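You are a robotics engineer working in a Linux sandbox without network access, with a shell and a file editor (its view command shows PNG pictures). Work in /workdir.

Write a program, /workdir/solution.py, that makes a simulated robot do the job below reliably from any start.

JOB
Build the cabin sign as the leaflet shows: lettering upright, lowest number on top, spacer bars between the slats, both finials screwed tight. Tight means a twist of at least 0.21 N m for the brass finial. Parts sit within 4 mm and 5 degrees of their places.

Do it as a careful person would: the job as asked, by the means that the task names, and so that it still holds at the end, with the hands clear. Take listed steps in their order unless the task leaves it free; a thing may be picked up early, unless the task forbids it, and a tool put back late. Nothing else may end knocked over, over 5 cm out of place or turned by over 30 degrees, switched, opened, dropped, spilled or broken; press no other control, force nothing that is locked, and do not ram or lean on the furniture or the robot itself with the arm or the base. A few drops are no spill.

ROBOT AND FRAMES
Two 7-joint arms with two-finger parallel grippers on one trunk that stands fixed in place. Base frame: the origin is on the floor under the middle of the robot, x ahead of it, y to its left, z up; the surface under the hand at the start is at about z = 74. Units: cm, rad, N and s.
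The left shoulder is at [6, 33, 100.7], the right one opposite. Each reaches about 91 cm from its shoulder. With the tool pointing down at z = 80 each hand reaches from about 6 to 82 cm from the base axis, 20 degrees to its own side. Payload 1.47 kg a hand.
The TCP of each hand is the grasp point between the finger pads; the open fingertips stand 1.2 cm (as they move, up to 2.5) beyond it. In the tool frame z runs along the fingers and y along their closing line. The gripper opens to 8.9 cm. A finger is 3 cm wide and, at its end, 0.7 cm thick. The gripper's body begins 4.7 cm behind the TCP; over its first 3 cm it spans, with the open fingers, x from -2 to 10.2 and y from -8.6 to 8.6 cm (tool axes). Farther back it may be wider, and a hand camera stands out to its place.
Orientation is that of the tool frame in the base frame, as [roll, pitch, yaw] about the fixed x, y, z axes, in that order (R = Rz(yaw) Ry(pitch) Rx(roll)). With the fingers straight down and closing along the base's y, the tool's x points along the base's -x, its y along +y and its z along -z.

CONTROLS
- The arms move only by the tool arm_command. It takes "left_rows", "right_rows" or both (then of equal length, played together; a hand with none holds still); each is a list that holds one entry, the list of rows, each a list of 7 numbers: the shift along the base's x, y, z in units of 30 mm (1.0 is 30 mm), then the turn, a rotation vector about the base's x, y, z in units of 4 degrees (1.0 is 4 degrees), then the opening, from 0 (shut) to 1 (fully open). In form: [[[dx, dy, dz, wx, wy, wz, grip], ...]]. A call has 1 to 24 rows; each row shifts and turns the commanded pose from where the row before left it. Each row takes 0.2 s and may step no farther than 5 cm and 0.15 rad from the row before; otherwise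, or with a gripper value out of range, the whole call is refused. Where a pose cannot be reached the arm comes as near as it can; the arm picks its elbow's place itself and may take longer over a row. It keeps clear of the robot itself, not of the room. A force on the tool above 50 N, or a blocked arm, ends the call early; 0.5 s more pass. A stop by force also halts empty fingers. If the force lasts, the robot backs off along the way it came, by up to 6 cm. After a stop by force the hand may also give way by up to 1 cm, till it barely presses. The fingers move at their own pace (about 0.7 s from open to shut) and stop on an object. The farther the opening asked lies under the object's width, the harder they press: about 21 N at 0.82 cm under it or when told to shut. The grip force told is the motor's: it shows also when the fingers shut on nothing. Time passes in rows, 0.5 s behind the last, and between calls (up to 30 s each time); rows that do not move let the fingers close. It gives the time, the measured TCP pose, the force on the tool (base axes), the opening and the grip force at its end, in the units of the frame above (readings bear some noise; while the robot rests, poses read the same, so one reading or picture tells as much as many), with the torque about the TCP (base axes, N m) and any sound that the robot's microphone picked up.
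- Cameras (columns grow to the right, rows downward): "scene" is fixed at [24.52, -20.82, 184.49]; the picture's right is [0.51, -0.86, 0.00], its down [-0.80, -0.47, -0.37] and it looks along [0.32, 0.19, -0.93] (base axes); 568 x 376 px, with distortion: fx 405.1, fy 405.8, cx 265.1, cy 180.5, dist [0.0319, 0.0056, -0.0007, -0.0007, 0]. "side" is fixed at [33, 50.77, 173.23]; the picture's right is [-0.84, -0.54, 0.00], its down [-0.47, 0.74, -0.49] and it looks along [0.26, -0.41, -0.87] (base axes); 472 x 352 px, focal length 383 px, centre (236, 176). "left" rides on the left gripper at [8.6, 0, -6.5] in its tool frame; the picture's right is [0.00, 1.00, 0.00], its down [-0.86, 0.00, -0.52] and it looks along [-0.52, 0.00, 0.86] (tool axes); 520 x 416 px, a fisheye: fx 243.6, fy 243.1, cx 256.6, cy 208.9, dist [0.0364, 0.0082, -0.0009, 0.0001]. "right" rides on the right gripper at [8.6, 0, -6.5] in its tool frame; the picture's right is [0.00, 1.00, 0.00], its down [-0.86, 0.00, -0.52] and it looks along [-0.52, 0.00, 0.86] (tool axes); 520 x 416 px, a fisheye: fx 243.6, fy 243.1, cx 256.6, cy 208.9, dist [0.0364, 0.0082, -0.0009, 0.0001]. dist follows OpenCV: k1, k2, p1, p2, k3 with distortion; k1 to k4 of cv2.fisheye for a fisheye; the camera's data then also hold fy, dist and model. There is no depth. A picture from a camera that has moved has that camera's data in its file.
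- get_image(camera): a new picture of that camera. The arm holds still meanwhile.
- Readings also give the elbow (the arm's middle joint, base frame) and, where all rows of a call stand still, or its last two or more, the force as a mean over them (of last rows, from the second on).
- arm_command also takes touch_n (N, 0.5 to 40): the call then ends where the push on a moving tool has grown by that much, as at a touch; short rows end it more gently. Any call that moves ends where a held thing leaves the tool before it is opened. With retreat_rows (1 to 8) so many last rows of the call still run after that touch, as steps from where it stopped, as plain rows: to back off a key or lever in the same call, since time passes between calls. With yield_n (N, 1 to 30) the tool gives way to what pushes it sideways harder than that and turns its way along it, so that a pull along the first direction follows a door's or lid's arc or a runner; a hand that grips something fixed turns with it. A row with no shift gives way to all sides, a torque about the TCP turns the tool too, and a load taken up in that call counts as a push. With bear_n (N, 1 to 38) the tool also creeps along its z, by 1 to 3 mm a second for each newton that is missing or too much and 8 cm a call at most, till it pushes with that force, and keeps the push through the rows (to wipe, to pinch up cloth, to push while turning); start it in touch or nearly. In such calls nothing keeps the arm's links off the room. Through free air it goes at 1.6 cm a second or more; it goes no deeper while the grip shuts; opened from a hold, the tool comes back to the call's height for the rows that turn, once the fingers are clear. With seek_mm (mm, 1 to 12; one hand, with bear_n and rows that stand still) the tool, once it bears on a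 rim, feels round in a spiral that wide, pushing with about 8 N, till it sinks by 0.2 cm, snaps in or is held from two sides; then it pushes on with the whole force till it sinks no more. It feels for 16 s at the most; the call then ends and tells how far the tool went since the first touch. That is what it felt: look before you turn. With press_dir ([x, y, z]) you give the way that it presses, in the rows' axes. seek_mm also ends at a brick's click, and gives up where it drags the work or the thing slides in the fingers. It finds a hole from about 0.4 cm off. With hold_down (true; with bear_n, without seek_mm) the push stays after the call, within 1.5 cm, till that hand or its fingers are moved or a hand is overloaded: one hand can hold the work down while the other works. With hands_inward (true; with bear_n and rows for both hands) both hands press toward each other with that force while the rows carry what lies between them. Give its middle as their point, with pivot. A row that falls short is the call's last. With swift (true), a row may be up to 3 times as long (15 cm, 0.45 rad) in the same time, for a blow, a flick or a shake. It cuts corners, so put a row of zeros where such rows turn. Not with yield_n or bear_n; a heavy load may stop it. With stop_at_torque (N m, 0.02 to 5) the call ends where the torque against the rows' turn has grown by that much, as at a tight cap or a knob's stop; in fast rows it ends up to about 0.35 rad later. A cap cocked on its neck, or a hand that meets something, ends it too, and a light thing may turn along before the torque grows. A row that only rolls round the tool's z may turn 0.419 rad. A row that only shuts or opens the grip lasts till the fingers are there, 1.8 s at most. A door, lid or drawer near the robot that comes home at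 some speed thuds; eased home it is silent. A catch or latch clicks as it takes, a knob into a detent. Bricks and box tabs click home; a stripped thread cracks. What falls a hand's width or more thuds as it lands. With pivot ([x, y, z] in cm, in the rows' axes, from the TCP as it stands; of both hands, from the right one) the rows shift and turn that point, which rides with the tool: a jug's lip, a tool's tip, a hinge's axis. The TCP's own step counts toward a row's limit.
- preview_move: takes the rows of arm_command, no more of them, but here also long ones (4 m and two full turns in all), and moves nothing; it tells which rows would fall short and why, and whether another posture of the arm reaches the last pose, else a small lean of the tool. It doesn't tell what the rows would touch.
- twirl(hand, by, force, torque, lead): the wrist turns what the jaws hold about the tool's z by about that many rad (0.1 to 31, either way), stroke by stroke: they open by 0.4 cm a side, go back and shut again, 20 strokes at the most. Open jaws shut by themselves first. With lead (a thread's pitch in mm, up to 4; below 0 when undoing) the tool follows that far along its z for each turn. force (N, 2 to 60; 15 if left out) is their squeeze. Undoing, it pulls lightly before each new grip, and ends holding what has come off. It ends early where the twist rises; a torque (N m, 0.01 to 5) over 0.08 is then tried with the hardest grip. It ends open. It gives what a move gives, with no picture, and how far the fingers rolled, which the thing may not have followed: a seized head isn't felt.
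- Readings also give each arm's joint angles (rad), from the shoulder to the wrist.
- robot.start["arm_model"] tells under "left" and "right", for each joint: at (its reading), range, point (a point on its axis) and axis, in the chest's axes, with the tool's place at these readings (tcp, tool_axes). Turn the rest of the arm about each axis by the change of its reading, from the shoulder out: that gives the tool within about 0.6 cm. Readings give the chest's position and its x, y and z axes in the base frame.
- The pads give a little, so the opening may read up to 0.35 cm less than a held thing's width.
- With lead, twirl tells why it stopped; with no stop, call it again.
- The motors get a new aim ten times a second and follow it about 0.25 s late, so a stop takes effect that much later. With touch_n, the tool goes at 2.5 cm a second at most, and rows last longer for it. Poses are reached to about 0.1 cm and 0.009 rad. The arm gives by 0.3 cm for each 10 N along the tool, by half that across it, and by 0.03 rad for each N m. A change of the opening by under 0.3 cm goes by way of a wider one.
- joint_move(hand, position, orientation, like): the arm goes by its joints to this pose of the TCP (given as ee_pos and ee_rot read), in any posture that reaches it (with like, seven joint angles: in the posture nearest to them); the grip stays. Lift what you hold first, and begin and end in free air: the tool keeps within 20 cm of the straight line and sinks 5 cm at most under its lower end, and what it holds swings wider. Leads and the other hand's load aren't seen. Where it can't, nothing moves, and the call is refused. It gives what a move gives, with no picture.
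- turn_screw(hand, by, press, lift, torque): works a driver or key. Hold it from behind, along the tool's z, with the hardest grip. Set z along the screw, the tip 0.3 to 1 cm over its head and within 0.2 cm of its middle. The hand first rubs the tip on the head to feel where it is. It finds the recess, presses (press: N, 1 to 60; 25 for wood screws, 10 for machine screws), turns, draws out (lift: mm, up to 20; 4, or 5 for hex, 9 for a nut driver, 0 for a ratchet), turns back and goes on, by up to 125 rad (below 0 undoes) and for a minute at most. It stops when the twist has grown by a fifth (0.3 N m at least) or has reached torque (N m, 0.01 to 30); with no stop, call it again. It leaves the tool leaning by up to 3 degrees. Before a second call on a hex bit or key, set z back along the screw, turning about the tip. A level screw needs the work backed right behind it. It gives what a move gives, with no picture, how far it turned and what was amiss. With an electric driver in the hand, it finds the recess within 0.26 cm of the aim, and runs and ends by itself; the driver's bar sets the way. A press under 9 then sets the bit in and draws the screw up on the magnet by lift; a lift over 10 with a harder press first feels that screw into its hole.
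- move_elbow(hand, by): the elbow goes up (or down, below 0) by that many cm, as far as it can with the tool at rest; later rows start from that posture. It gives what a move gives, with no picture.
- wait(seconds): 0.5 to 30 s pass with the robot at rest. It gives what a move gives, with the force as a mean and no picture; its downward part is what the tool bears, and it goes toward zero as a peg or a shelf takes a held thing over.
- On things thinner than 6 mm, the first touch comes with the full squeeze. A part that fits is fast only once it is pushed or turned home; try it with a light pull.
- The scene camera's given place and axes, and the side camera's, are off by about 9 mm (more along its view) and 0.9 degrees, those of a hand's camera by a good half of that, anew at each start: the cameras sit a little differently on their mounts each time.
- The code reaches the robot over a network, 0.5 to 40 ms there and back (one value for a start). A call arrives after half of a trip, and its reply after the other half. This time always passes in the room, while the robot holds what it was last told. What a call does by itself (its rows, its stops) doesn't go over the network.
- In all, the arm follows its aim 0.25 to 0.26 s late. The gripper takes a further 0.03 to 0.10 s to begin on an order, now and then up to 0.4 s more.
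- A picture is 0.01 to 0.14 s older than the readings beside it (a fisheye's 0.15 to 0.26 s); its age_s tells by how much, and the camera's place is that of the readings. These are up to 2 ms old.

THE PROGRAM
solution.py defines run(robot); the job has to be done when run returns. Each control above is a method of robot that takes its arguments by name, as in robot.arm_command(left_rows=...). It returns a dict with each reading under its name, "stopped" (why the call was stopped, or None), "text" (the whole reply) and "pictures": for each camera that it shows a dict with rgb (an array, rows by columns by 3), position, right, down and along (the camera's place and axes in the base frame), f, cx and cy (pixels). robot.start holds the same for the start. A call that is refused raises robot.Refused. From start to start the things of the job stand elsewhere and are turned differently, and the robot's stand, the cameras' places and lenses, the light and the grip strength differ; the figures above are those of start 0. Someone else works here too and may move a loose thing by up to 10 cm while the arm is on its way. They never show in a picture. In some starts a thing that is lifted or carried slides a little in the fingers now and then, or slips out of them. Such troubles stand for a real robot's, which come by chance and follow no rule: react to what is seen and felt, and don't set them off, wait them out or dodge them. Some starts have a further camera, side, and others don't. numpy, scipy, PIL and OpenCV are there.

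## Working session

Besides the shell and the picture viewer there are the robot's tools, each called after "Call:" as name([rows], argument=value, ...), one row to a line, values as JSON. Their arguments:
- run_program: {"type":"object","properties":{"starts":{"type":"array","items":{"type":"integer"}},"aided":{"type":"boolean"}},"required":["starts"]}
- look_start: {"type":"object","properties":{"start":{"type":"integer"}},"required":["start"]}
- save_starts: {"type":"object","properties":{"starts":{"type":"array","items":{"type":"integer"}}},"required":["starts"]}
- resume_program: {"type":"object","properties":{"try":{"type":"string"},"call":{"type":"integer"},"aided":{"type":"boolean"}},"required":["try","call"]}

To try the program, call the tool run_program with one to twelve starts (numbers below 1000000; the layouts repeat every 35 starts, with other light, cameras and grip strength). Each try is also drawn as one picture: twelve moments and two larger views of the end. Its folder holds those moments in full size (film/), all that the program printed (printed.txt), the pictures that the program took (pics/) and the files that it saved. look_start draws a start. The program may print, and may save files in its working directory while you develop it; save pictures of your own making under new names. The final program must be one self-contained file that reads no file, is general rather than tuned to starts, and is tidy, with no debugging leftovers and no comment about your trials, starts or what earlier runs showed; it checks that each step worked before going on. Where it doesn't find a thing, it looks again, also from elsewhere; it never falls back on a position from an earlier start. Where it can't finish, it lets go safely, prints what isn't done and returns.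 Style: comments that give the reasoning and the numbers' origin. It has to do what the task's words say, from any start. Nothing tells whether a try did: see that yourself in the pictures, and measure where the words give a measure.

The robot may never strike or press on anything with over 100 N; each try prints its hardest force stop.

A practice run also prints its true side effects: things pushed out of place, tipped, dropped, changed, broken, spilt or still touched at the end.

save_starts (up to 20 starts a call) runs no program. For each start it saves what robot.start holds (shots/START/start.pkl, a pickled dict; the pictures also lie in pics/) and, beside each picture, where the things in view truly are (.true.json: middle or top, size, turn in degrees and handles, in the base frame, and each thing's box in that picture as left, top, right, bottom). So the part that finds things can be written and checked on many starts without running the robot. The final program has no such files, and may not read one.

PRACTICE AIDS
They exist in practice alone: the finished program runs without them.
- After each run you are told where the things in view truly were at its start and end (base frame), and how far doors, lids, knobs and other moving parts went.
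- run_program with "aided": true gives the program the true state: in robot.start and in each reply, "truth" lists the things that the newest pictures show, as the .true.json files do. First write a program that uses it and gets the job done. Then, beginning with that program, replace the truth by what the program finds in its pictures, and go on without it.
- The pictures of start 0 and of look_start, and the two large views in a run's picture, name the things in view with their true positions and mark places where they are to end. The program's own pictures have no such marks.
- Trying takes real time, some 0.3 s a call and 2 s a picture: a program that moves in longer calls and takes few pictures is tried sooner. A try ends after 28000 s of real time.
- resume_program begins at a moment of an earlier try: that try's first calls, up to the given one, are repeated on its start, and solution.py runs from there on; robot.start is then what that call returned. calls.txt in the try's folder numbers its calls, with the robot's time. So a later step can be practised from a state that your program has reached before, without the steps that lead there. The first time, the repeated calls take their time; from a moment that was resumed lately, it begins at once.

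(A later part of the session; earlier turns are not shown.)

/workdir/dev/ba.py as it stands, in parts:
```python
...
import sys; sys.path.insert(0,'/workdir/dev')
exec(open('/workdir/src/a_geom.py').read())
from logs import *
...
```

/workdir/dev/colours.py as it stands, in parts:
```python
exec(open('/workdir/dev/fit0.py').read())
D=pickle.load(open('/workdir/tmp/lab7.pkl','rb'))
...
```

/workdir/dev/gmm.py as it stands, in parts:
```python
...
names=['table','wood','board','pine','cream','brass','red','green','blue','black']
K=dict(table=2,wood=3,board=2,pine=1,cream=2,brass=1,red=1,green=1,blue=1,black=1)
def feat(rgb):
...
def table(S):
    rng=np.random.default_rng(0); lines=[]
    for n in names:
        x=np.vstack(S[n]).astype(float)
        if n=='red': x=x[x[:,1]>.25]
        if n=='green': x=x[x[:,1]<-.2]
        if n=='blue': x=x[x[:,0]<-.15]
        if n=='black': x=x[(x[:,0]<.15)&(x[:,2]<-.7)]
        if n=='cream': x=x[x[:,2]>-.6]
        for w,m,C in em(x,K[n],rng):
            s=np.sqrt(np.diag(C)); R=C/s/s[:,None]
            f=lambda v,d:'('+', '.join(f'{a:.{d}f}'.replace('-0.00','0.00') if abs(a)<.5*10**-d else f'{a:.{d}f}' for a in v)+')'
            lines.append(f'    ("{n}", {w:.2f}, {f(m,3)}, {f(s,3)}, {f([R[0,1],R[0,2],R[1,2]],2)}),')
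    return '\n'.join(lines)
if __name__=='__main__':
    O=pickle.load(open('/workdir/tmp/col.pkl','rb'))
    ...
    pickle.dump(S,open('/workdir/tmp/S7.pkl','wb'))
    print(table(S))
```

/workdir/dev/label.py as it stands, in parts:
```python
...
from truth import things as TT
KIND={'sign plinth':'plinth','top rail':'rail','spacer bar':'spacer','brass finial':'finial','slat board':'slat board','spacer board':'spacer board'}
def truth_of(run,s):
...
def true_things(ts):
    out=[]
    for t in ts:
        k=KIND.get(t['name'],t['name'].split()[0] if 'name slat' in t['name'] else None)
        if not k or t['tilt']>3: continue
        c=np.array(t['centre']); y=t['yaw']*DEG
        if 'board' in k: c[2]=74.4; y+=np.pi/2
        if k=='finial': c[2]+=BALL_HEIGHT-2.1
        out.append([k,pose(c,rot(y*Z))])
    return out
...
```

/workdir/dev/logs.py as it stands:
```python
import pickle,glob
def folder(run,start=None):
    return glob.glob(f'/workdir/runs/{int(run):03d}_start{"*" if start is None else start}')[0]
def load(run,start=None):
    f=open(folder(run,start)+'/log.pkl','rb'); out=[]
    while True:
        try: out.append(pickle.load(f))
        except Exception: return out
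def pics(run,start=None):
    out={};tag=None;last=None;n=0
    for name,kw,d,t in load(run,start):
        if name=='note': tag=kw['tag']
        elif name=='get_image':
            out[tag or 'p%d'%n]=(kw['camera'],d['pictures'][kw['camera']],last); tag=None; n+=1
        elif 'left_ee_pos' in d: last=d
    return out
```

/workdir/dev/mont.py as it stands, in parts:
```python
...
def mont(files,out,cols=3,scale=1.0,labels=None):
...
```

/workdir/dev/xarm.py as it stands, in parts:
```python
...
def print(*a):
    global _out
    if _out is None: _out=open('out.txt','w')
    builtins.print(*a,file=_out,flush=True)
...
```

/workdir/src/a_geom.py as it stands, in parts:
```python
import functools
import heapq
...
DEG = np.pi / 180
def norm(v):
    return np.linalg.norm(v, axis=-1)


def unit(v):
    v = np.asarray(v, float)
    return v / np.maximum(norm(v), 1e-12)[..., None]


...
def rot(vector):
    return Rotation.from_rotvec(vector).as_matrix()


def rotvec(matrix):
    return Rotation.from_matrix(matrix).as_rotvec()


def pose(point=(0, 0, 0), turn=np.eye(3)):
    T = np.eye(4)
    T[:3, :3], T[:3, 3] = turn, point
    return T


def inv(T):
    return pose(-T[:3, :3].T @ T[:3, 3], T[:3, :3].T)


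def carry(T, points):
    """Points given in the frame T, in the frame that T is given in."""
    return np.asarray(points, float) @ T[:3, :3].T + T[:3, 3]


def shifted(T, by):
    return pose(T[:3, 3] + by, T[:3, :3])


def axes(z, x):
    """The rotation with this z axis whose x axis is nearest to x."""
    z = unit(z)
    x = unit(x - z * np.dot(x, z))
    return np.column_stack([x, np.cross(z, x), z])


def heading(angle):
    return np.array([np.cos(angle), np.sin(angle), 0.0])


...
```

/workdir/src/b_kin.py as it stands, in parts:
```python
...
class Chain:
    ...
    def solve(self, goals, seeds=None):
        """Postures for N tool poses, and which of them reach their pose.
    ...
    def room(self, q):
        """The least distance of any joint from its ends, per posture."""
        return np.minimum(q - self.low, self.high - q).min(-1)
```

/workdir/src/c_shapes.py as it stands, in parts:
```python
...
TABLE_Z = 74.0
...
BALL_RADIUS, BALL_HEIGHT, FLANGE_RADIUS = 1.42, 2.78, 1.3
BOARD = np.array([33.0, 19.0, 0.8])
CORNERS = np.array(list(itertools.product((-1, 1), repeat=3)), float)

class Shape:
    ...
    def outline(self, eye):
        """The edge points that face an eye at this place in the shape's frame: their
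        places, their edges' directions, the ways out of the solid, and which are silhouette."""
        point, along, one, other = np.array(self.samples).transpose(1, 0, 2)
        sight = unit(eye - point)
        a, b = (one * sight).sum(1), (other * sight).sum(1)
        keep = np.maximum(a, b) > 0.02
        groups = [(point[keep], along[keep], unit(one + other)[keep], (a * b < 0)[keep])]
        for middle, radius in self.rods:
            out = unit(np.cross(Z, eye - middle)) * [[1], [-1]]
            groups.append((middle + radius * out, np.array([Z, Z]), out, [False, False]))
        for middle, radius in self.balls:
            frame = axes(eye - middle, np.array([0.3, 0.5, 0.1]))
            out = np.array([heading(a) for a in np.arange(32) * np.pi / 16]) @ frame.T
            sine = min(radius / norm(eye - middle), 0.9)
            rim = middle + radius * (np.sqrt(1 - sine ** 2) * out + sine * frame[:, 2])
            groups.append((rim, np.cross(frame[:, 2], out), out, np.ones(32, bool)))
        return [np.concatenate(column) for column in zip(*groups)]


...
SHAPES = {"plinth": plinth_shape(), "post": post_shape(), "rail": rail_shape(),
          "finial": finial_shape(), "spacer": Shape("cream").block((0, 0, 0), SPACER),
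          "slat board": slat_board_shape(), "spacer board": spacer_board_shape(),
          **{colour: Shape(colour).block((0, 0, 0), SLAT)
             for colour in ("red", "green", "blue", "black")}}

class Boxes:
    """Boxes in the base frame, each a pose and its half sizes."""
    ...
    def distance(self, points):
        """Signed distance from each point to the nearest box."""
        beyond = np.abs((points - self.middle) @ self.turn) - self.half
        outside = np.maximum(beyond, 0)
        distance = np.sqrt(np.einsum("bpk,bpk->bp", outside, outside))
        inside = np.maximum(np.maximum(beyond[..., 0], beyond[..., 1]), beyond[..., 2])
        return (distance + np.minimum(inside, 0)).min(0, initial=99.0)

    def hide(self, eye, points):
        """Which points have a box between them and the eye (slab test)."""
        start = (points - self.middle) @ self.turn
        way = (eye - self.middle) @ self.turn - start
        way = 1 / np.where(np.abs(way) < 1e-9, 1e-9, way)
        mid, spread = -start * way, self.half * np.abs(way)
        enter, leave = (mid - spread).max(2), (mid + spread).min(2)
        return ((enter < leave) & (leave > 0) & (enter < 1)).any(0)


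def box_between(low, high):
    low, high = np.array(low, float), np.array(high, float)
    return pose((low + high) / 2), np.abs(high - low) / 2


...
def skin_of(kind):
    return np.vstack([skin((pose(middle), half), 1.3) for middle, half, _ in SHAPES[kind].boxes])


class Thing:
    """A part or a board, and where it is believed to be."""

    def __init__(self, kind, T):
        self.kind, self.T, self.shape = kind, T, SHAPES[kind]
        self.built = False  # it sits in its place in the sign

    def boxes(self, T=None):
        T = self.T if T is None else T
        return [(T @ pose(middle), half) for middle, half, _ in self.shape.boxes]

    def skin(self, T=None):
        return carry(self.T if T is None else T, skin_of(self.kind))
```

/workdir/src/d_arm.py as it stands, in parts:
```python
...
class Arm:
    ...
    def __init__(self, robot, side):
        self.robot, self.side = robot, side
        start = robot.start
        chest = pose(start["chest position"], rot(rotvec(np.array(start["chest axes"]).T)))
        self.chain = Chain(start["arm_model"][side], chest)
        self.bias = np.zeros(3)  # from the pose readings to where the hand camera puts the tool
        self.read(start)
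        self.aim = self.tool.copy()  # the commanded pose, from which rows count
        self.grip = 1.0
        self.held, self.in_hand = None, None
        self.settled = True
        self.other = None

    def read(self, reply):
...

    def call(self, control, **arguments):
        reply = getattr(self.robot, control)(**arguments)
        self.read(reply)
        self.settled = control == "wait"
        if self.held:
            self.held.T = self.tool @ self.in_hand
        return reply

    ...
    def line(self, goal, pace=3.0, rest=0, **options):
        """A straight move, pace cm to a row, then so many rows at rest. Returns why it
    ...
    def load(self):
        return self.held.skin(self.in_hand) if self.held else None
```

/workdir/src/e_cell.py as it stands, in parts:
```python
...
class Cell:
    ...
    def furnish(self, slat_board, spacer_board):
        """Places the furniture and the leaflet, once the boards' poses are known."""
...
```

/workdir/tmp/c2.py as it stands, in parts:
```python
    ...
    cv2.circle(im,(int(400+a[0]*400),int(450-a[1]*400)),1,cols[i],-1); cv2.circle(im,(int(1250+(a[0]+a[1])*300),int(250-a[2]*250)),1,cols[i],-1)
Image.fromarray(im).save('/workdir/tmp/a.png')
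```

```bash
cd /workdir && cat > src/f_view.py <<E


# --------------------------------------------------------------------------------------
# The hand cameras and their pictures.
# --------------------------------------------------------------------------------------
MOUNT = pose((8.6, 0, -6.5), rot(-31.15 * DEG * Y) @ rot(90 * DEG * Z))  # as documented
# A pixel's warmth (R - B), hue (R - 2G + B) and brightness, on a logarithmic scale and less
# those of the grey table, hardly depend on the light or the camera. Each material is a mixture
# of normal distributions fitted to its pixels: share, means, deviations, correlations.
TONES = np.array([[1, 0, -1], [1, -2, 1], [1 / 3, 1 / 3, 1 / 3]], np.float32)
MATERIALS = [
$(cat tmp/gmm.txt)
]
E
cat >> src/f_view.py <<'E'


def sample(image, uv):
    """The image's values at an array of pixel positions, 0 outside it."""
    flat = np.asarray(uv, np.float32).reshape(-1, 2)
    rows = np.resize(flat, (len(flat) // 512 + 1, 512, 2))  # remap takes no very long rows
    values = cv2.remap(image, rows, None, cv2.INTER_LINEAR)
    return values.reshape(-1, *image.shape[2:])[:len(flat)].reshape(uv.shape[:-1] + image.shape[2:])


class Camera:
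    """A fisheye lens, and how far the camera really sits from its given place."""
    COARSE = 3  # pixels from one ray to the next, for maps that need no detail

    def __init__(self, picture):
        self.size = picture["rgb"].shape[1::-1]
        self.focal = np.array([picture["f"], picture["fy"]])
        self.centre = np.array([picture["cx"], picture["cy"]]) - 0.5  # pixel centres are whole
        self.dist = picture["dist"]
        self.fix = np.eye(4)
        grid = np.stack(np.meshgrid(*(np.arange(0, n + 2, self.COARSE) for n in self.size)), -1)
        plane, angles = (grid - self.centre) / self.focal, np.linspace(0, 1.5, 300)
        angle = np.interp(norm(plane), self.bent(angles), angles)
        self.rays = np.dstack([unit(plane) * np.sin(angle)[..., None], np.cos(angle)])
        # Beyond 60 degrees from its axis the lens shows black.
        self.lit = (angle < 1.04) & (grid > 2).all(2) & (grid < np.subtract(self.size, 3)).all(2)

    def bent(self, angle):
        k, square = self.dist, angle * angle
        return angle * (1 + square * (k[0] + square * (k[1] + square * (k[2] + square * k[3]))))

    def pixels(self, points):
        radius = np.sqrt(points[..., 0] ** 2 + points[..., 1] ** 2) + 1e-9
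        scale = self.bent(np.minimum(np.arctan2(radius, points[..., 2]), 1.5)) / radius
        return points[..., :2] * scale[..., None] * self.focal + self.centre


class View:
    """A picture from one arm's camera, with where both hands were at that moment."""

    def __init__(self, arm, picture):
        self.camera = arm.camera
        turn = np.column_stack([picture["right"], picture["down"], picture["along"]])
        self.given = pose(picture["position"], rot(rotvec(turn)))
        arm.locate(self.given @ inv(MOUNT))
        self.tools = {hand: hand.tool for hand in (arm, arm.other)}
        self.image = cv2.GaussianBlur(picture["rgb"].astype(np.float32), (0, 0), 0.6)
        # How far each ray gets before it meets the robot. The first nine boxes of a hand are
        # all that its own camera sees of it.
        parts = [(T, half + 0.25) for T, half in arm.boxes()[:9] + arm.other.boxes()]
        depth = np.where(self.camera.lit, self.depth(Boxes(parts)), 0)
        self.free = ndimage.minimum_filter(depth, 3).astype(np.float32)
        self.chance = self.materials()

    @property
    def T(self):
        return self.given @ self.camera.fix

    @property
    def eye(self):
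        return self.T[:3, 3]

    def depth(self, boxes):
        rays = self.camera.rays
        return boxes.meet(self.eye, rays.reshape(-1, 3) @ self.T[:3, :3].T).reshape(rays.shape[:2])

    def materials(self):
        """For each material, a map of the chance that a pixel shows it."""
        tones = np.log(self.image + 12) @ TONES.T  # 12 grey levels drown the grain in the dark
        rays = self.camera.rays @ self.T[:3, :3].T
        spot = self.eye + rays * (TABLE_Z - self.eye[2]) / np.minimum(rays[..., 2:], -0.01)
        few = cv2.resize(tones, self.free.shape[::-1], interpolation=cv2.INTER_NEAREST)
        grey = (norm(few[..., :2]) < 0.24) & (few[..., 2] > np.log(50)) & (self.free > 200)
        table = grey & (np.abs(spot[..., 0] - 64) < 26) & (np.abs(spot[..., 1]) < 50)
        chosen = next(mask for mask in (table, grey, self.camera.lit) if mask.sum() > 300)
        tones = tones - np.median(few[chosen], 0)
        density = collections.defaultdict(float)
        for name, share, mean, deviation, (a, b, c) in MATERIALS:
            root = np.diag(deviation) @ np.linalg.cholesky([[1, a, b], [a, 1, c], [b, c, 1]])
            off = cv2.transform(tones, np.linalg.solve(root, np.c_[np.eye(3), np.negative(mean)]))
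            square = np.minimum(np.einsum("ijk,ijk->ij", off, off), 60)
            density[name] += np.float32(share / np.linalg.det(root)) * np.exp(-square / 2)
        total = sum(density.values()) + 0.5  # the remainder: none of these
        return {name: value / total for name, value in density.items()}

    def project(self, points):
        return self.camera.pixels(carry(inv(self.T), points))

    def sees(self, points):
        """Where points are in the picture, and which are in it and not behind the robot."""
        uv = self.project(points)
        return uv, sample(self.free, uv) > norm(points - self.eye)

    def place_of(self, thing):
        return self.tools[thing.holder] @ thing.local if thing.holder else thing.local

    def boxes(self, things, grown=0.0):
        return Boxes([(T, half + grown) for thing in things
                      for T, half in thing.boxes(self.place_of(thing))])
E
python3 - <<'E'
s=open('/workdir/src/a_geom.py').read()
s=s.replace("import functools","import collections\nimport functools")
s=s.replace("    return np.linalg.norm(v, axis=-1)",'    return np.sqrt(np.einsum("...k,...k->...", v, v))')
open('/workdir/src/a_geom.py','w').write(s)
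s=open('/workdir/src/c_shapes.py').read()
a=s.index("    def hide(self"); b=s.index("def box_between")
s=s[:a]+'''    def meet(self, eye, ways):
        """How many times its way each ray from the eye goes before it meets a box (slab test)."""
        nearest = np.full(len(ways), 1e3)
        for turn, middle, half in zip(self.turn, self.middle, self.half):
            slowness = 1 / (turn.T @ ways.T + 1e-12)
            mid, spread = ((middle - eye) @ turn).T * slowness, half.T * np.abs(slowness)
            enter, leave = (mid - spread).max(0), (mid + spread).min(0)
            np.minimum(nearest, enter, out=nearest, where=(enter < leave) & (leave > 0))
        return nearest


'''+s[b:]
s=s.replace("        point, along, one, other = np.array(self.samples).transpose(1, 0, 2)\n","        self.samples = np.asarray(self.samples)\n        point, along, one, other = self.samples.transpose(1, 0, 2)\n")
s=s.replace("places, their edges' directions, the ways out of the solid, and which are silhouette.","places, their edges' directions, and the ways out of the solid.")
s=s.replace(", unit(one + other)[keep], (a * b < 0)[keep])]",", unit(one + other)[keep])]").replace(", out, [False, False]))",", out))").replace(", out, np.ones(32, bool)))",", out))")
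a=s.index("class Thing")
s=s[:a]+'''class Thing:
    """A part or a board, and where it is believed to be: in the base frame, or in the tool
    frame of the arm that holds it."""

    def __init__(self, kind, T):
        self.kind, self.shape = kind, SHAPES[kind]
        self.local, self.holder = T, None
        self.built = False  # it sits in its place in the sign

    @property
    def T(self):
        return self.holder.tool @ self.local if self.holder else self.local

    def pass_to(self, holder):
        self.local = inv(holder.tool) @ self.T if holder else self.T
        if self.holder:
            self.holder.held = None
        if holder:
            holder.held = self
        self.holder = holder

    def boxes(self, T=None):
        T = self.T if T is None else T
        return [(T @ pose(middle), half) for middle, half, _ in self.shape.boxes]

    def skin(self, T=None):
        return carry(self.T if T is None else T, skin_of(self.kind))
'''
open('/workdir/src/c_shapes.py','w').write(s)
s=open('/workdir/src/d_arm.py').read()
s=s.replace("        self.held, self.in_hand = None, None\n","        self.held = None\n        self.camera = Camera(start[\"pictures\"][side])\n")
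s=s.replace("        if self.held:\n            self.held.T = self.tool @ self.in_hand\n","")
s=s.replace("self.held.skin(self.in_hand)","self.held.skin(self.held.local)")
s=s.replace("    def call(self",'''    def locate(self, tool):
        """Takes over the tool pose that comes with a picture. The plain readings are up to
        1.5 mm off it, and it is the one that things are measured against."""
        change = tool[:3, 3] - self.tool[:3, 3]
        self.bias, self.aim, self.tool = self.bias + change, shifted(self.aim, change), tool

    def call(self''')
open('/workdir/src/d_arm.py','w').write(s)
E
cat > src/g_fit.py <<'E'


# --------------------------------------------------------------------------------------
# Fitting known shapes to the edges in several pictures at once.
# --------------------------------------------------------------------------------------
class Trace:
    """The edges that one thing should show in one picture."""

    def __init__(self, view, thing, others):
        self.view, self.thing = view, thing
        T = view.place_of(thing)
        points, along, out = thing.shape.outline(carry(inv(T), view.eye))
        uv, shown = view.sees(carry(T, points))
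        run = (view.project(carry(T, points + 0.01 * along)) - uv) / 0.01
        shown &= norm(run) > 2  # pixels to the cm; less means that the edge is seen end on
        sights = carry(T, points + 0.05 * out) - view.eye
        shown[shown] = view.boxes([thing, *others]).meet(view.eye, sights[shown]) > 1
        self.points, out, self.uv, self.run = points[shown], out[shown], uv[shown], unit(run[shown])
        across = self.run[:, ::-1] * [1, -1]
        beside = carry(T, self.points + 0.3 * out)
        self.across = across * np.sign(((view.project(beside) - self.uv) * across).sum(1))[:, None]
        # The rim: where the thing's own colour should end.
        colour = thing.shape.colour
        alike = [other for other in (thing, *others) if other.shape.colour == colour]
        own = Boxes([(pose(middle), half) for middle, half, c in thing.shape.boxes if c == colour])
        self.rim = view.boxes(alike).meet(view.eye, beside - view.eye) > 9
        self.rim &= (own.distance(self.points) < 0.01) | bool(thing.shape.balls)

    def profile(self, image, steps):
        lines = self.uv[:, None] + np.asarray(steps)[:, None] * self.across[:, None]
        return sum(sample(image, lines + k * self.run[:, None]) for k in (-1, 0, 1)) / 3

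    def contrast(self):
        """Per rim point, how much likelier the thing's colour is just inside than outside."""
        chance = self.profile(self.view.chance[self.thing.shape.colour], (-3, -1.5, 2, 3.5))
        return (chance[:, :2].max(1) - chance[:, 2:].mean(1))[self.rim]

    def match(self, reach):
        """Finds each point's edge within so many pixels across it: the steepest change of
        colour, preferably near, and on the rim preferably where the thing's colour ends."""
        steps = np.arange(-reach - 1, reach + 1.1, 0.5)
        colours = self.profile(self.view.image, steps)
        slope = ndimage.gaussian_filter1d(norm(colours[:, 2:] - colours[:, :-2]), 0.8, axis=1)
        before, here, after, steps = slope[:, :-2], slope[:, 1:-1], slope[:, 2:], steps[2:-2]
        chance = self.view.chance[self.thing.shape.colour]
        ends = np.clip(self.profile(chance, steps - 2) - self.profile(chance, steps + 2), 0, 1)
        # Inner edges are too easily taken for wood grain until the pose is nearly right.
        trust = np.where(self.rim[:, None], np.minimum(0.2 + 1.2 * ends, 1), 0.5 if reach < 4 else 0.1)
        merit = (here > after) * (here >= before) * here * trust * np.exp(-(steps / reach) ** 2)
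        best = np.arange(len(merit)), merit.argmax(1)
        a, b, c = before[best], here[best], after[best]
        offset = steps[best[1]] + np.clip((a - c) / np.minimum(a - 2 * b + c, -1e-6), -1, 1) / 4
        self.found = self.uv + offset[:, None] * self.across
        # Slopes under 2 grey levels a pixel are grain.
        self.weight = (merit[best] > 0) * np.clip((b - 2) / 10, 0, 1) * trust[best]

    def equations(self):
        """The misses in pixels, and their slopes for small moves of thing and camera."""
        camera, M = self.view.camera, inv(self.view.T) @ self.view.place_of(self.thing)
        seen = carry(M, self.points)
        uv = camera.pixels(seen + 1e-3 * np.eye(4, 3)[:, None])
        slope = ((uv[:3] - uv[3]) * self.across).sum(2).T / 1e-3
        own = slope @ M[:3, :3]
        return (((self.found - uv[3]) * self.across).sum(1),
                np.hstack([own, np.cross(self.points, own), -slope, -np.cross(seen, slope)]))


def stiffness(thing):
    """How firmly a fit holds each of a thing's six freedoms at its value, in square pixels
    per square cm or rad: heavy flat things lie level on the table, built ones stand level."""
    level = thing.built or thing.kind in ("plinth", "slat board", "spacer board")
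    grounded = thing.kind in ("plinth", "slat board", "spacer board")
    return np.array([1, 1, 1e5 if grounded else 1, *[1e7 if grounded else 30] * 2, 30])


def fit(things, views, known, reaches, calibrate=False):
    """Moves the things, and if asked the cameras on their mounts, until their edges lie on
    those in the pictures (Gauss-Newton with Cauchy weights, matching anew for each reach).
    Returns for each thing the uncertainty of its six freedoms."""
    cameras = list({view.camera: None for view in views}) if calibrate else []
    firm = np.concatenate([stiffness(thing) for thing in things] + [[3] * 3 + [1e4] * 3] * len(cameras))
    moved = np.zeros(len(firm))
    for reach in reaches:
        traces = [(k, Trace(view, thing, [other for other in known if other is not thing]))
                  for view in views for k, thing in enumerate(things)]
        traces = [(k, trace) for k, trace in traces if len(trace.uv)]
        for _, trace in traces:
            trace.match(reach)
        for tolerance in (reach / 2, reach / 3, reach / 4):
            H, b = np.diag(firm), -firm * moved
            for k, trace in traces:
                miss, slopes = trace.equations()
                weight = trace.weight / (1 + (miss / tolerance) ** 2)
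                slots = 6 * k + np.arange(6)
                if calibrate:
                    slots = np.r_[slots, 6 * (len(things) + cameras.index(trace.view.camera)) + np.arange(6)]
                slopes = slopes[:, :len(slots)]
                H[np.ix_(slots, slots)] += slopes.T @ (slopes * weight[:, None])
                b[slots] += slopes.T @ (weight * miss)
            step = np.linalg.solve(H, b)
            moved += step
            changes = [pose(s[:3], rot(s[3:])) for s in step.reshape(-1, 6)]
            for thing, change in zip(things, changes):
                thing.local = thing.local @ change
            for camera, change in zip(cameras, changes[len(things):]):
                camera.fix = camera.fix @ change
    return np.sqrt(np.diag(np.linalg.inv(H))).reshape(-1, 6)[:len(things)]


def support(thing, views, known):
    """From 0 to 1: how much of a thing's rim the pictures show where it is believed to be."""
    others = [other for other in known if other is not thing]
    contrast = np.concatenate([Trace(view, thing, others).contrast() for view in views])
    return contrast.sum() / (len(contrast) + 8)  # a handful of points prove nothing
E
cat > src/h_find.py <<'E'


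# --------------------------------------------------------------------------------------
# Finding a thing from nothing: by its colour in several pictures, then by its edges.
# --------------------------------------------------------------------------------------
RANDOM = np.random.default_rng(0)
# A board is covered by what lies on it, so it is sought as all of these together.
COVERED = {"slat board": ("board", "pine", "red", "green", "blue", "black"),
           "spacer board": ("board", "pine", "cream", "brass", "wood")}


class Hull:
    """Tells how likely points in space are inside something of a colour: such points have
    that colour in every picture. Pixels that show known things of the colour don't count."""

    def __init__(self, kind, views, known):
        colours = COVERED.get(kind, [SHAPES[kind].colour])
        alike = [thing for thing in known if thing.shape.colour in colours]
        self.views, self.maps = views, []
        for view in views:
            fresh = (view.free > 60) & (view.depth(view.boxes(alike, 0.3)) > 500)
            fresh = cv2.resize(fresh.astype(np.float32), view.camera.size)
            self.maps.append(np.dstack([fresh * sum(view.chance[c] for c in colours), fresh]))

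    def __call__(self, points):
        total = sum(sample(both, view.project(points)) for view, both in zip(self.views, self.maps))
        return (total[..., 0] / (total[..., 1] + 0.4)) ** 2

    def seeds(self, heights, allowed):
        """Likely points: on the rays of pixels of the colour, at these heights."""
        points = []
        for view, both in zip(self.views, self.maps):
            rays = view.camera.rays @ view.T[:3, :3].T
            rays = rays[(cv2.resize(both[..., 0], view.free.shape[::-1]) > 0.5) & (rays[..., 2] < -0.2)]
            if len(rays):
                rays = RANDOM.choice(rays, len(heights))
                points += list(view.eye + rays * ((heights - view.eye[2]) / rays[:, 2])[:, None])
        points = np.reshape(points, (-1, 3))
        points = points[allowed(points)]
        return points[self(points) > 0.3]


def probes(kind):
    """For a thing lying along x: points inside it, beside it and beyond its ends."""
    length, width = np.sort(SHAPES[kind].boxes[0][1])[:0:-1]
    if kind in SLATS:
        width = 1.2  # between standing and lying flat
    xs = np.linspace(-1, 1, 11) * max(length - 0.5, 0.5)
    rows = np.linspace(-1, 1, 3) * (width - 0.8) if width > 1.5 else [0]
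    return (np.array([(x, y, 0) for x in xs for y in rows]),
            np.array([(x, side * (width + 1.3), 0) for x in xs[1::2] for side in (-1, 1)]),
            np.array([(end * (length + 1.2), y, 0) for end in (-1, 1) for y in rows]))


def candidates(kind, hull, allowed, count):
    """The best few places for a thing, as poses with x along it: lines through pairs of
    likely points, bred for a few generations."""
    flat = kind in ("plinth", *COVERED)
    half = np.sort(SHAPES[kind].boxes[0][1])
    lowest = TABLE_Z + half[0]
    seeds = hull.seeds(lowest + (0 if flat else 22) * RANDOM.random(2500) ** 3, allowed)
    if len(seeds) < 2:
        return []
    a, b = RANDOM.choice(seeds, 40000), RANDOM.choice(seeds, 40000)
    fitting = np.flatnonzero((norm(a - b) > 0.8 * half[2]) & (norm(a - b) < 2 * half[2]))[:1200]
    lines = np.stack([(a + b) / 2, unit(a - b)], 1)[fitting]
    inside, beside, beyond = probes(kind)
    spots = np.vstack([inside, beside, beyond])
    worth = np.concatenate([np.full(len(group), share / len(group))
                            for group, share in ((inside, 1), (beside, -0.8), (beyond, -0.25))])
    for spread in (1.5, 1.2, 0.9, 0.6, 0.4, 0.25, 0.15, 0):
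        middle, along = lines[:, None, 0], lines[:, None, 1]
        across = unit(np.cross(Z + 0.01 * X, along))
        score = hull(middle + spots[:, :1] * along + spots[:, 1:2] * across) @ worth
        score -= np.maximum(lowest - 0.3 - middle[:, 0, 2] + half[2] * np.abs(along[:, 0, 2]), 0)
        best = []
        while len(best) < (3 * count if spread > 0.5 else count) and score.max(initial=-1) > 0.1:
            best.append(lines[score.argmax()])
            off = lines[:, 0] - best[-1][0]
            score[(norm(np.cross(off, best[-1][1])) < half[1] + 0.7) & (norm(off) < half[2] / 2 + 2)
                  & (half[2] * norm(np.cross(lines[:, 1], best[-1][1])) < 4)] = -1
        if not best or not spread:
            return [pose(middle, axes(np.cross(along, np.cross(Z + 0.01 * X, along)), along))
                    for middle, along in best]
        noise = RANDOM.normal(0, spread, (len(best), 30, 2, 3)) * [1, 1, 0 if flat else 0.7]
        noise[:, 0], noise[:, :, 1] = 0, noise[:, :, 1] / half[2]
        noise *= RANDOM.random((len(best), 30, 2, 1))
        lines = np.array(best)[:, None] + noise
        lines[:, 1:, 0] += lines[:, 1:, 1] * RANDOM.normal(0, spread, (len(best), 29, 1))
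        lines = lines.reshape(-1, 2, 3)
        lines[:, 1] = unit(lines[:, 1])


def attitudes(kind, T):
    """The ways in which a thing may lie along a candidate's line."""
    def turned(*vectors):
        return [T @ pose(turn=rot(np.multiply(vector, DEG))) for vector in vectors]

    if kind == "post":
        return [U @ pose(end * 0.5 * X, rot(end * 90 * DEG * Y))
                for U in turned(0 * X, 30 * X, 60 * X) for end in (-1, 1)]
    if kind == "finial":
        return [pose(T[:3, 3])] + [pose(T[:3, 3], axes(heading(k * np.pi / 4), Z)) for k in range(8)]
    if kind in SLATS:
        return turned(0 * X, 90 * X, 60 * X, 120 * X)
    return turned(*{"plinth": [0 * X], "spacer": [0 * X], "rail": [0 * X, 25 * X, -25 * X, 90 * X]}
                  .get(kind, [0 * Z, 180 * Z]))


def colouring(thing, views):
    """How well the tops of a board's pine pieces have their colour."""
    spots = carry(thing.T, [middle + half * (0, y, 1) for middle, half, _ in thing.shape.boxes[1:]
                            for y in np.linspace(-0.9, 0.9, 13)])
    return np.mean([sample(view.chance["pine"], view.project(spots)) for view in views])


def find(kind, views, known, allowed):
    """The best supported thing of a kind among the places allowed, or None."""
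    tried = []
    for T in candidates(kind, Hull(kind, views, known), allowed, 2):
        near = sorted(views, key=lambda view: (-view.sees(carry(T, probes(kind)[0]))[1].mean()
                                               / norm(view.eye - T[:3, 3])))[:4]
        for U in attitudes(kind, T):
            thing = Thing(kind, U)
            fit([thing], near, known, (7, 4, 2.5))
            merit = support(thing, near, known) + (colouring(thing, near) if kind in COVERED else 0)
            sunk = max(TABLE_Z - 0.3 - thing.skin()[:, 2].min(), 0)
            tried.append((merit - sunk, thing))
        if max(merit for merit, _ in tried) > 0.6:
            break
    merit, thing = max(tried, key=lambda entry: entry[0], default=(0, None))
    DEBUG.append((kind, np.round([m for m, _ in tried], 2)))
    return thing if merit > 0.25 else None
E
sed -i 's/^CORNERS = /SLATS = {"blue": "18 WILLOW", "red": "16 ROWAN", "black": "14 BIRCH", "green": "12 ALDER"}\nCORNERS = /; s/for colour in ("red", "green", "blue", "black")/for colour in SLATS/' src/c_shapes.py
cat > dev/off.py <<'E'
# offline helpers: rebuild Views from a log
import sys,glob,time,pickle; sys.path.insert(0,'/workdir/dev')
for f in sorted(glob.glob('/workdir/src/*.py')): exec(compile(open(f).read(),f,'exec'))
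from logs import *; from mont import *
from PIL import Image
np.set_printoptions(precision=2,suppress=True,linewidth=200)
DEBUG=[]
KIND={'sign plinth':'plinth','top rail':'rail','spacer bar':'spacer','brass finial':'finial','slat board':'slat board','spacer board':'spacer board','grooved post':'post'}
def kind_of(t): return KIND.get(t['name'],t['name'].split()[0] if 'name slat' in t['name'] else None)
def replay(run,s=None,only=None):
    L=load(run,s)
    class R: start=L[0][2]
    cell=Cell(R); views=[]; truth={}; n=0
    for name,kw,d,t in L:
        if name=='note' or 'refused' in d: continue
        for th in d.get('truth',[]): truth[(th['name'],tuple(th['centre']))]=th
        if name=='get_image':
            if kw['camera'] in('left','right'):
                if only is None or n in only: views.append(View(getattr(cell,kw['camera']),d['pictures'][kw['camera']]))
                n+=1
        else:
            for a in cell.arms: a.read(d)
    return cell,views,[t for t in truth.values() if kind_of(t)]
def centre(th):
    return carry(th.T,[0,0,{'finial':2.1-BALL_HEIGHT,'slat board':1.1,'spacer board':.4}.get(th.kind,0)])
def overlay(v,things,sc=2,classes=False):
    im=v.image.clip(0,255).astype(np.uint8)
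    if classes:
        cols=dict(table=(120,120,120),wood=(255,120,0),board=(110,50,20),pine=(255,220,120),cream=(255,255,255),brass=(255,255,0),red=(255,0,0),green=(0,255,0),blue=(60,60,255),black=(160,0,160))
        im=sum(v.chance[k][...,None]*np.array(c) for k,c in cols.items()).astype(np.uint8)
    m=cv2.resize(v.free,v.camera.size)<60; im[m]=im[m]*.7+np.array([0,40,60])
    im=cv2.resize(im,None,fx=sc,fy=sc,interpolation=cv2.INTER_CUBIC)
    for t in things:
        tr=Trace(v,t,[o for o in things if o is not t])
        for u,r in zip(tr.uv,tr.rim): cv2.circle(im,tuple(np.round(((u+.5)*sc-.5)*16).astype(int).tolist()),12,(0,255,0) if r else (0,255,255),-1,cv2.LINE_AA,4)
    return Image.fromarray(im)
E
cat > tmp/d.py <<'E'
exec(open('/workdir/dev/off.py').read())
cell,views,truth=replay(7,16)
mont([overlay(views[i],[],1,c) for i in(0,1,4,8) for c in(0,1)],'/workdir/tmp/a.png',4,.95)
E
time python3 tmp/d.py
```

```text
real	0m1.908s
user	0m1.763s
sys	0m0.171s
```

View /workdir/tmp/a.png

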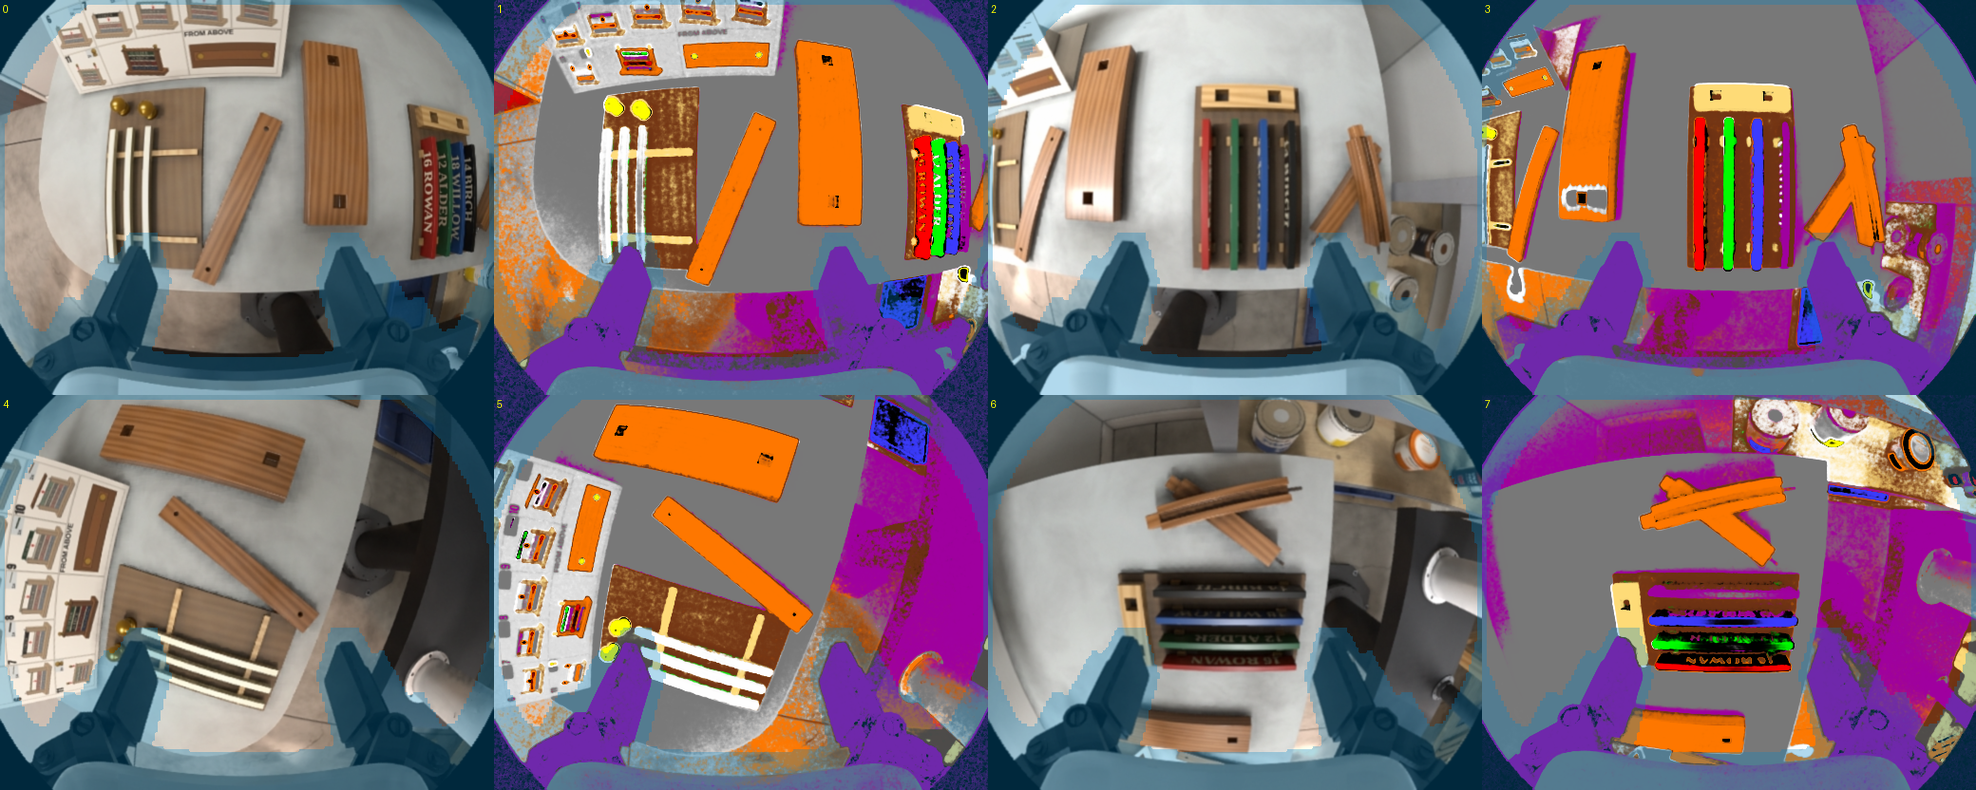

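```bash
cd /workdir && python3 - <<'E'
s=open('dev/gmm.py').read()
s=s.replace("red=1,green=1,blue=1,black=1","red=2,green=2,blue=2,black=2").replace("x[:,1]>.25","x[:,1]>.15").replace("x[:,1]<-.2]","x[:,1]<-.12]").replace("x[:,0]<-.15","x[:,0]<-.08").replace("(x[:,0]<.15)&(x[:,2]<-.7)","(x[:,0]<.25)&(x[:,2]<-.6-2*x[:,0])")
s=s.replace("if __name__","""def install(t):
    import re
    s=open('/workdir/src/f_view.py').read(); a=s.index('MATERIALS = [\\n')+14; b=s.index('\\n]\\n',a)
    open('/workdir/src/f_view.py','w').write(s[:a]+t+s[b:])
if __name__""").replace("print(table(S))","t=table(S); install(t); print(t)")
open('dev/gmm.py','w').write(s)
E
python3 dev/gmm.py | tail -8
cat > dev/det.py <<'E'
exec(open('/workdir/dev/off.py').read())
def detect(cell,views):
    known=[]
    area=lambda p:(p[:,0]>20)&(p[:,0]<82)&(abs(p[:,1])<62)
    for k in('slat board','spacer board'):
        known.append(find(k,views,known,area))
    cell.furnish(known[0].T,known[1].T); m=cell.middle
    fur=Boxes(cell.room[-1:])
    area=lambda p:(p[:,0]>m[0]-27)&(p[:,0]<m[0]+48)&(abs(p[:,1]-m[1])<64)&(fur.distance(p)>-.5)
    known.append(find('plinth',views,known,area))
    fit(known,views,known,(10,7,4,3,2),calibrate=True)
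    for k in ['red','green','blue','finial','finial','spacer','spacer','spacer','rail','post','post','black']:
        t=find(k,views,known,area)
        if t: known.append(t)
    fit(known,views,known,(3,2,1.5),calibrate=True)
    return known
def check(known,truth,views):
    out=[]
    for t in truth:
        k=kind_of(t); c=[th for th in known if th.kind==k]
        if not c: out.append(f'{k}:MISSING'); continue
        th=min(c,key=lambda th:norm(centre(th)-t['centre'])); e=norm(centre(th)-t['centre']); sp=support(th,views,known)
        if e>.25 or sp<.45: out.append(f'{k}:{e:.2f}/{sp:.2f}')
    return out
if __name__=='__main__':
    run=int(sys.argv[1])
    for s in sys.argv[2:]:
        cell,views,truth=replay(run,s); t0=time.time(); DEBUG.clear()
        try: known=detect(cell,views)
        except Exception as e: print(s,'EXC',repr(e),DEBUG); continue
        print(s,round(time.time()-t0),*check(known,truth,views),flush=True)
        pickle.dump(([(t.kind,t.T) for t in known],[a.camera.fix for a in cell.arms],list(DEBUG)),open(f'/workdir/tmp/det{run}_{s}.pkl','wb'))
        if len(sys.argv)==3:
            for d in DEBUG: print(*d)
            mont([overlay(v,known,1) for v in views],'/workdir/tmp/a.png',4,1)
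E
export OMP_NUM_THREADS=1 OPENBLAS_NUM_THREADS=1; (python3 dev/det.py 7 0 1 2 7 9 13 & python3 dev/det.py 7 16 19 25 26 30 34; wait)
```

```text
    ("red", 0.50, (1.157, 0.919, -0.961), (0.100, 0.072, 0.137), (0.78, -0.62, -0.33)),
    ("red", 0.50, (0.827, 0.562, -0.799), (0.267, 0.217, 0.330), (0.82, -0.87, -0.60)),
    ("green", 0.39, (0.115, -0.538, -1.390), (0.137, 0.182, 0.226), (0.78, 0.16, 0.23)),
    ("green", 0.61, (-0.134, -0.700, -0.958), (0.157, 0.225, 0.142), (0.96, 0.19, 0.34)),
    ("blue", 0.36, (-0.347, 0.113, -0.913), (0.155, 0.058, 0.452), (-0.39, 0.11, -0.18)),
    ("blue", 0.64, (-0.799, 0.070, -0.912), (0.136, 0.055, 0.248), (0.82, 0.31, 0.56)),
    ("black", 0.37, (0.083, 0.002, -1.538), (0.097, 0.052, 0.297), (-0.40, 0.45, -0.45)),
    ("black", 0.63, (0.037, -0.013, -1.285), (0.047, 0.031, 0.287), (-0.11, 0.00, 0.41)),
16 EXC UFuncTypeError(<ufunc 'add'>, 'same_kind', dtype('float64'), dtype('int64'), 2) [('slat board', array([0.4 , 0.  , 0.21, 0.35], dtype=float32)), ('spacer board', array([0.62, 0.44], dtype=float32)), ('plinth', array([0.68], dtype=float32)), ('red', array([ 0.  ,  0.  ,  0.  ,  0.  , -0.22,  0.  ,  0.  ,  0.  ])), ('green', array([0., 0., 0., 0., 0., 0., 0., 0.], dtype=float32)), ('blue', array([0., 0., 0., 0., 0., 0., 0., 0.], dtype=float32))]
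19 EXC AttributeError("'NoneType' object has no attribute 'built'") [('slat board', array([0.01, 0.49, 0.  , 0.31], dtype=float32)), ('spacer board', array([0.79, 0.55], dtype=float32)), ('plinth', array([ 0., -0.], dtype=float32))]
25 EXC UFuncTypeError(<ufunc 'add'>, 'same_kind', dtype('float64'), dtype('int64'), 2) [('slat board', array([0.  , 0.26, 0.  , 0.14], dtype=float32)), ('spacer board', array([0.15, 0.17, 0.81, 0.51], dtype=float32)), ('plinth', array([0.53, 0.29], dtype=float32)), ('red', array([ 0.  ,  0.  ,  0.  ,  0.  , -0.29,  0.  ,  0.  ,  0.  ])), ('green', array([ 0.  ,  0.  ,  0.  ,  0.  , -0.94,  0.  , -0.57, -0.57])), ('blue', array([0., 0., 0., 0., 0., 0., 0., 0.], dtype=float32)), ('finial', array([0., 0., 0., 0., 0., 0., 0., 0., 0., 0., 0., 0., 0., 0., 0., 0., 0., 0.], dtype=float32)), ('finial', array([0., 0., 0., 0., 0., 0., 0., 0., 0., 0., 0., 0., 0., 0., 0., 0., 0., 0.], dtype=float32)), ('spacer', array([0., 0.], dtype=float32))]
26 EXC UFuncTypeError(<ufunc 'add'>, 'same_kind', dtype('float64'), dtype('int64'), 2) [('slat board', array([0.45, 0.04, 0.1 , 0.01], dtype=float32)), ('spacer board', array([0.52, 0.57, 0.01, 0.01], dtype=float32)), ('plinth', array([0.77], dtype=float32)), ('red', array([0., 0., 0., 0., 0., 0., 0., 0.], dtype=float32)), ('green', array([ 0.  ,  0.  ,  0.  ,  0.  , -0.93,  0.  , -0.55, -0.55])), ('blue', array([ 0.  ,  0.  ,  0.  ,  0.  , -0.17,  0.  ,  0.  ,  0.  ]))]
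30 EXC AttributeError("'NoneType' object has no attribute 'built'") [('slat board', array([0.  , 0.57, 0.39, 0.43], dtype=float32)), ('spacer board', array([0.54, 0.42, 0.  , 0.  ], dtype=float32)), ('plinth', array([0., 0.], dtype=float32))]
34 EXC UFuncTypeError(<ufunc 'add'>, 'same_kind', dtype('float64'), dtype('int64'), 2) [('slat board', array([0.04, 0.44, 0.27, 0.02], dtype=float32)), ('spacer board', array([0.46, 0.43, 0.01, 0.01], dtype=float32)), ('plinth', array([0.68], dtype=float32)), ('red', array([ 0.  ,  0.  ,  0.  ,  0.  , -1.03,  0.  , -0.66, -0.66])), ('green', array([0., 0., 0., 0., 0., 0., 0., 0.], dtype=float32)), ('blue', array([0., 0., 0., 0., 0., 0., 0., 0.], dtype=float32))]
0 EXC AttributeError("'NoneType' object has no attribute 'T'") [('slat board', array([0.  , 0.45, 0.7 , 0.45], dtype=float32)), ('spacer board', array([-0.  , -0.  ,  0.03,  0.13], dtype=float32))]
1 EXC UFuncTypeError(<ufunc 'add'>, 'same_kind', dtype('float64'), dtype('int64'), 2) [('slat board', array([0.  , 0.45, 0.  , 0.03], dtype=float32)), ('spacer board', array([0.43, 0.6 , 0.02, 0.02], dtype=float32)), ('plinth', array([0.62], dtype=float32)), ('red', array([ 0.  ,  0.  ,  0.  ,  0.  , -1.1 ,  0.  , -0.72, -0.71])), ('green', array([ 0.  ,  0.  ,  0.  ,  0.  , -0.8 ,  0.  , -0.43, -0.44])), ('blue', array([0., 0., 0., 0., 0., 0., 0., 0.], dtype=float32)), ('finial', array([0., 0., 0., 0., 0., 0., 0., 0., 0., 0., 0., 0., 0., 0., 0., 0., 0., 0.], dtype=float32)), ('finial', array([0., 0., 0., 0., 0., 0., 0., 0., 0., 0., 0., 0., 0., 0., 0., 0., 0., 0.], dtype=float32)), ('spacer', array([0., 0.], dtype=float32)), ('spacer', array([0., 0.], dtype=float32)), ('spacer', array([0., 0.], dtype=float32)), ('rail', array([ 0.  ,  0.  ,  0.  , -0.12,  0.  ,  0.  ,  0.  , -0.09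]))]
2 EXC UFuncTypeError(<ufunc 'add'>, 'same_kind', dtype('float64'), dtype('int64'), 2) [('slat board', array([0.  , 0.59, 0.51, 0.56], dtype=float32)), ('spacer board', array([0.52, 0.74], dtype=float32)), ('plinth', array([0.57, 0.4 ], dtype=float32)), ('red', array([0., 0., 0., 0., 0., 0., 0., 0.], dtype=float32)), ('green', array([0., 0., 0., 0., 0., 0., 0., 0.], dtype=float32)), ('blue', array([ 0.  ,  0.  ,  0.  ,  0.  , -0.13,  0.  ,  0.  ,  0.  ])), ('finial', array([0., 0., 0., 0., 0., 0., 0., 0., 0., 0., 0., 0., 0., 0., 0., 0., 0., 0.], dtype=float32)), ('finial', array([-0.05,  0.  ,  0.  ,  0.  ,  0.  ,  0.  ,  0.  ,  0.  ,  0.  ,  0.  ,  0.  ,  0.  ,  0.  ,  0.  ,  0.  ,  0.  ,  0.  ,  0.  ])), ('spacer', array([0., 0.], dtype=float32)), ('spacer', array([0., 0.], dtype=float32)), ('spacer', array([0., 0.], dtype=float32))]
7 EXC AttributeError("'NoneType' object has no attribute 'T'") [('slat board', array([0.47, 0.02, 0.49, 0.67], dtype=float32)), ('spacer board', array([0.02, 0.  , 0.  , 0.01], dtype=float32))]
9 EXC AttributeError("'NoneType' object has no attribute 'built'") [('slat board', array([0.47, 0.07, 0.36, 0.02], dtype=float32)), ('spacer board', array([0.69, 0.63], dtype=float32)), ('plinth', array([0., 0.], dtype=float32))]
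13 EXC UFuncTypeError(<ufunc 'add'>, 'same_kind', dtype('float64'), dtype('int64'), 2) [('slat board', array([0.05, 0.44, 0.25, 0.  ], dtype=float32)), ('spacer board', array([0.45, 0.59, 0.09, 0.09], dtype=float32)), ('plinth', array([0.67], dtype=float32)), ('red', array([ 0.  ,  0.  ,  0.  ,  0.  , -0.7 ,  0.  , -0.32, -0.32])), ('green', array([ 0.  ,  0.  ,  0.  ,  0.  , -0.72,  0.  , -0.36, -0.36])), ('blue', array([ 0.  ,  0.  ,  0.  ,  0.  , -1.06,  0.  , -0.69, -0.68]))]
```

```bash
cd /workdir && python3 - <<'E'
s=open('src/f_view.py').read()
s=s.replace("COARSE = 3","COARSE = 2")
s=s.replace("grid = np.stack(np.meshgrid(*(np.arange(0, n + 2, self.COARSE) for n in self.size)), -1)","grid = np.dstack(np.meshgrid(*(np.arange(0.5, n, self.COARSE) for n in self.size)))")
s=s.replace("sample(self.free, uv)","sample(self.free, uv / Camera.COARSE)")
open('src/f_view.py','w').write(s)
s=open('src/g_fit.py').read()
s=s.replace("* 2, 30])","* 2, 30.0])")
open('src/g_fit.py','w').write(s)
s=open('dev/det.py').read()
s=s.replace("repr(e),DEBUG)","repr(e),DEBUG[-1])")
open('dev/det.py','w').write(s)
E
export OMP_NUM_THREADS=1 OPENBLAS_NUM_THREADS=1; (python3 dev/det.py 7 0 1 2 7 9 13 & python3 dev/det.py 7 16 19 25 26 30 34; wait)
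```

```text
0 4 post:0.27/0.88 blue:0.26/0.84
16 4 post:4.28/0.55
1 4 black:0.28/0.75 finial:0.25/0.92
19 4 black:1.14/0.53 slat board:4.65/0.61
2 5
25 5 post:1.19/0.44 spacer:3.62/0.65 spacer board:1.66/0.35
7 5 spacer:2.55/0.55
26 5 black:1.07/0.51 finial:0.89/0.79 slat board:1.85/0.16
9 4
30 5 black:0.52/0.50 finial:0.96/0.79
13 5 black:0.59/0.56 spacer:3.63/0.80
34 5 black:1.64/0.44
```

```bash
cd /workdir && cat > dev/show.py <<'E'
exec(open('/workdir/dev/off.py').read())
ims=[];labs=[]
for spec in sys.argv[1:]:
    run,s,kind=spec.split(':')
    cell,views,truth=replay(run,s); th,fx,dbg=pickle.load(open(f'/workdir/tmp/det{run}_{s}.pkl','rb'))
    for a,f in zip(cell.arms,fx): a.camera.fix=f
    known=[Thing(*t) for t in th]; print(spec,[d[1] for d in dbg if d[0]==kind])
    c=np.mean([t['centre'] for t in truth if kind_of(t)==kind],0)
    pts=c+np.random.uniform(-10,10,(50,3))*[1,1,0]
    for v in sorted(views,key=lambda v:-v.sees(pts)[1].mean()/norm(v.eye-c))[:2]:
        u=v.project(c)*2
        for cl in(0,1): ims.append(overlay(v,known if not cl else [],2,cl).crop((u[0]-235,u[1]-200,u[0]+235,u[1]+200))); labs.append(spec)
mont(ims,'/workdir/tmp/a.png',4,1,labs)
E
python3 dev/show.py 7:25:spacer 7:19:black 7:34:black 7:16:post
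```

```text
7:25:spacer [array([0.92], dtype=float32), array([0.97], dtype=float32), array([0.33, 0.17], dtype=float32)]
7:19:black [array([-0.29,  0.52, -0.26,  0.52, -0.36,  0.05,  0.1 , -0.13])]
7:34:black [array([-2.2 ,  0.39, -0.19, -0.79,  0.3 ,  0.06,  0.03,  0.28])]
7:16:post [array([ 0.54, -0.01,  0.3 , -0.82,  0.32, -0.75,  0.33,  0.29,  0.33,  0.28,  0.17,  0.23]), array([ 0.31,  0.32,  0.16,  0.18,  0.33,  0.37,  0.34, -0.  ,  0.35, -0.37, -0.81, -0.88])]
```

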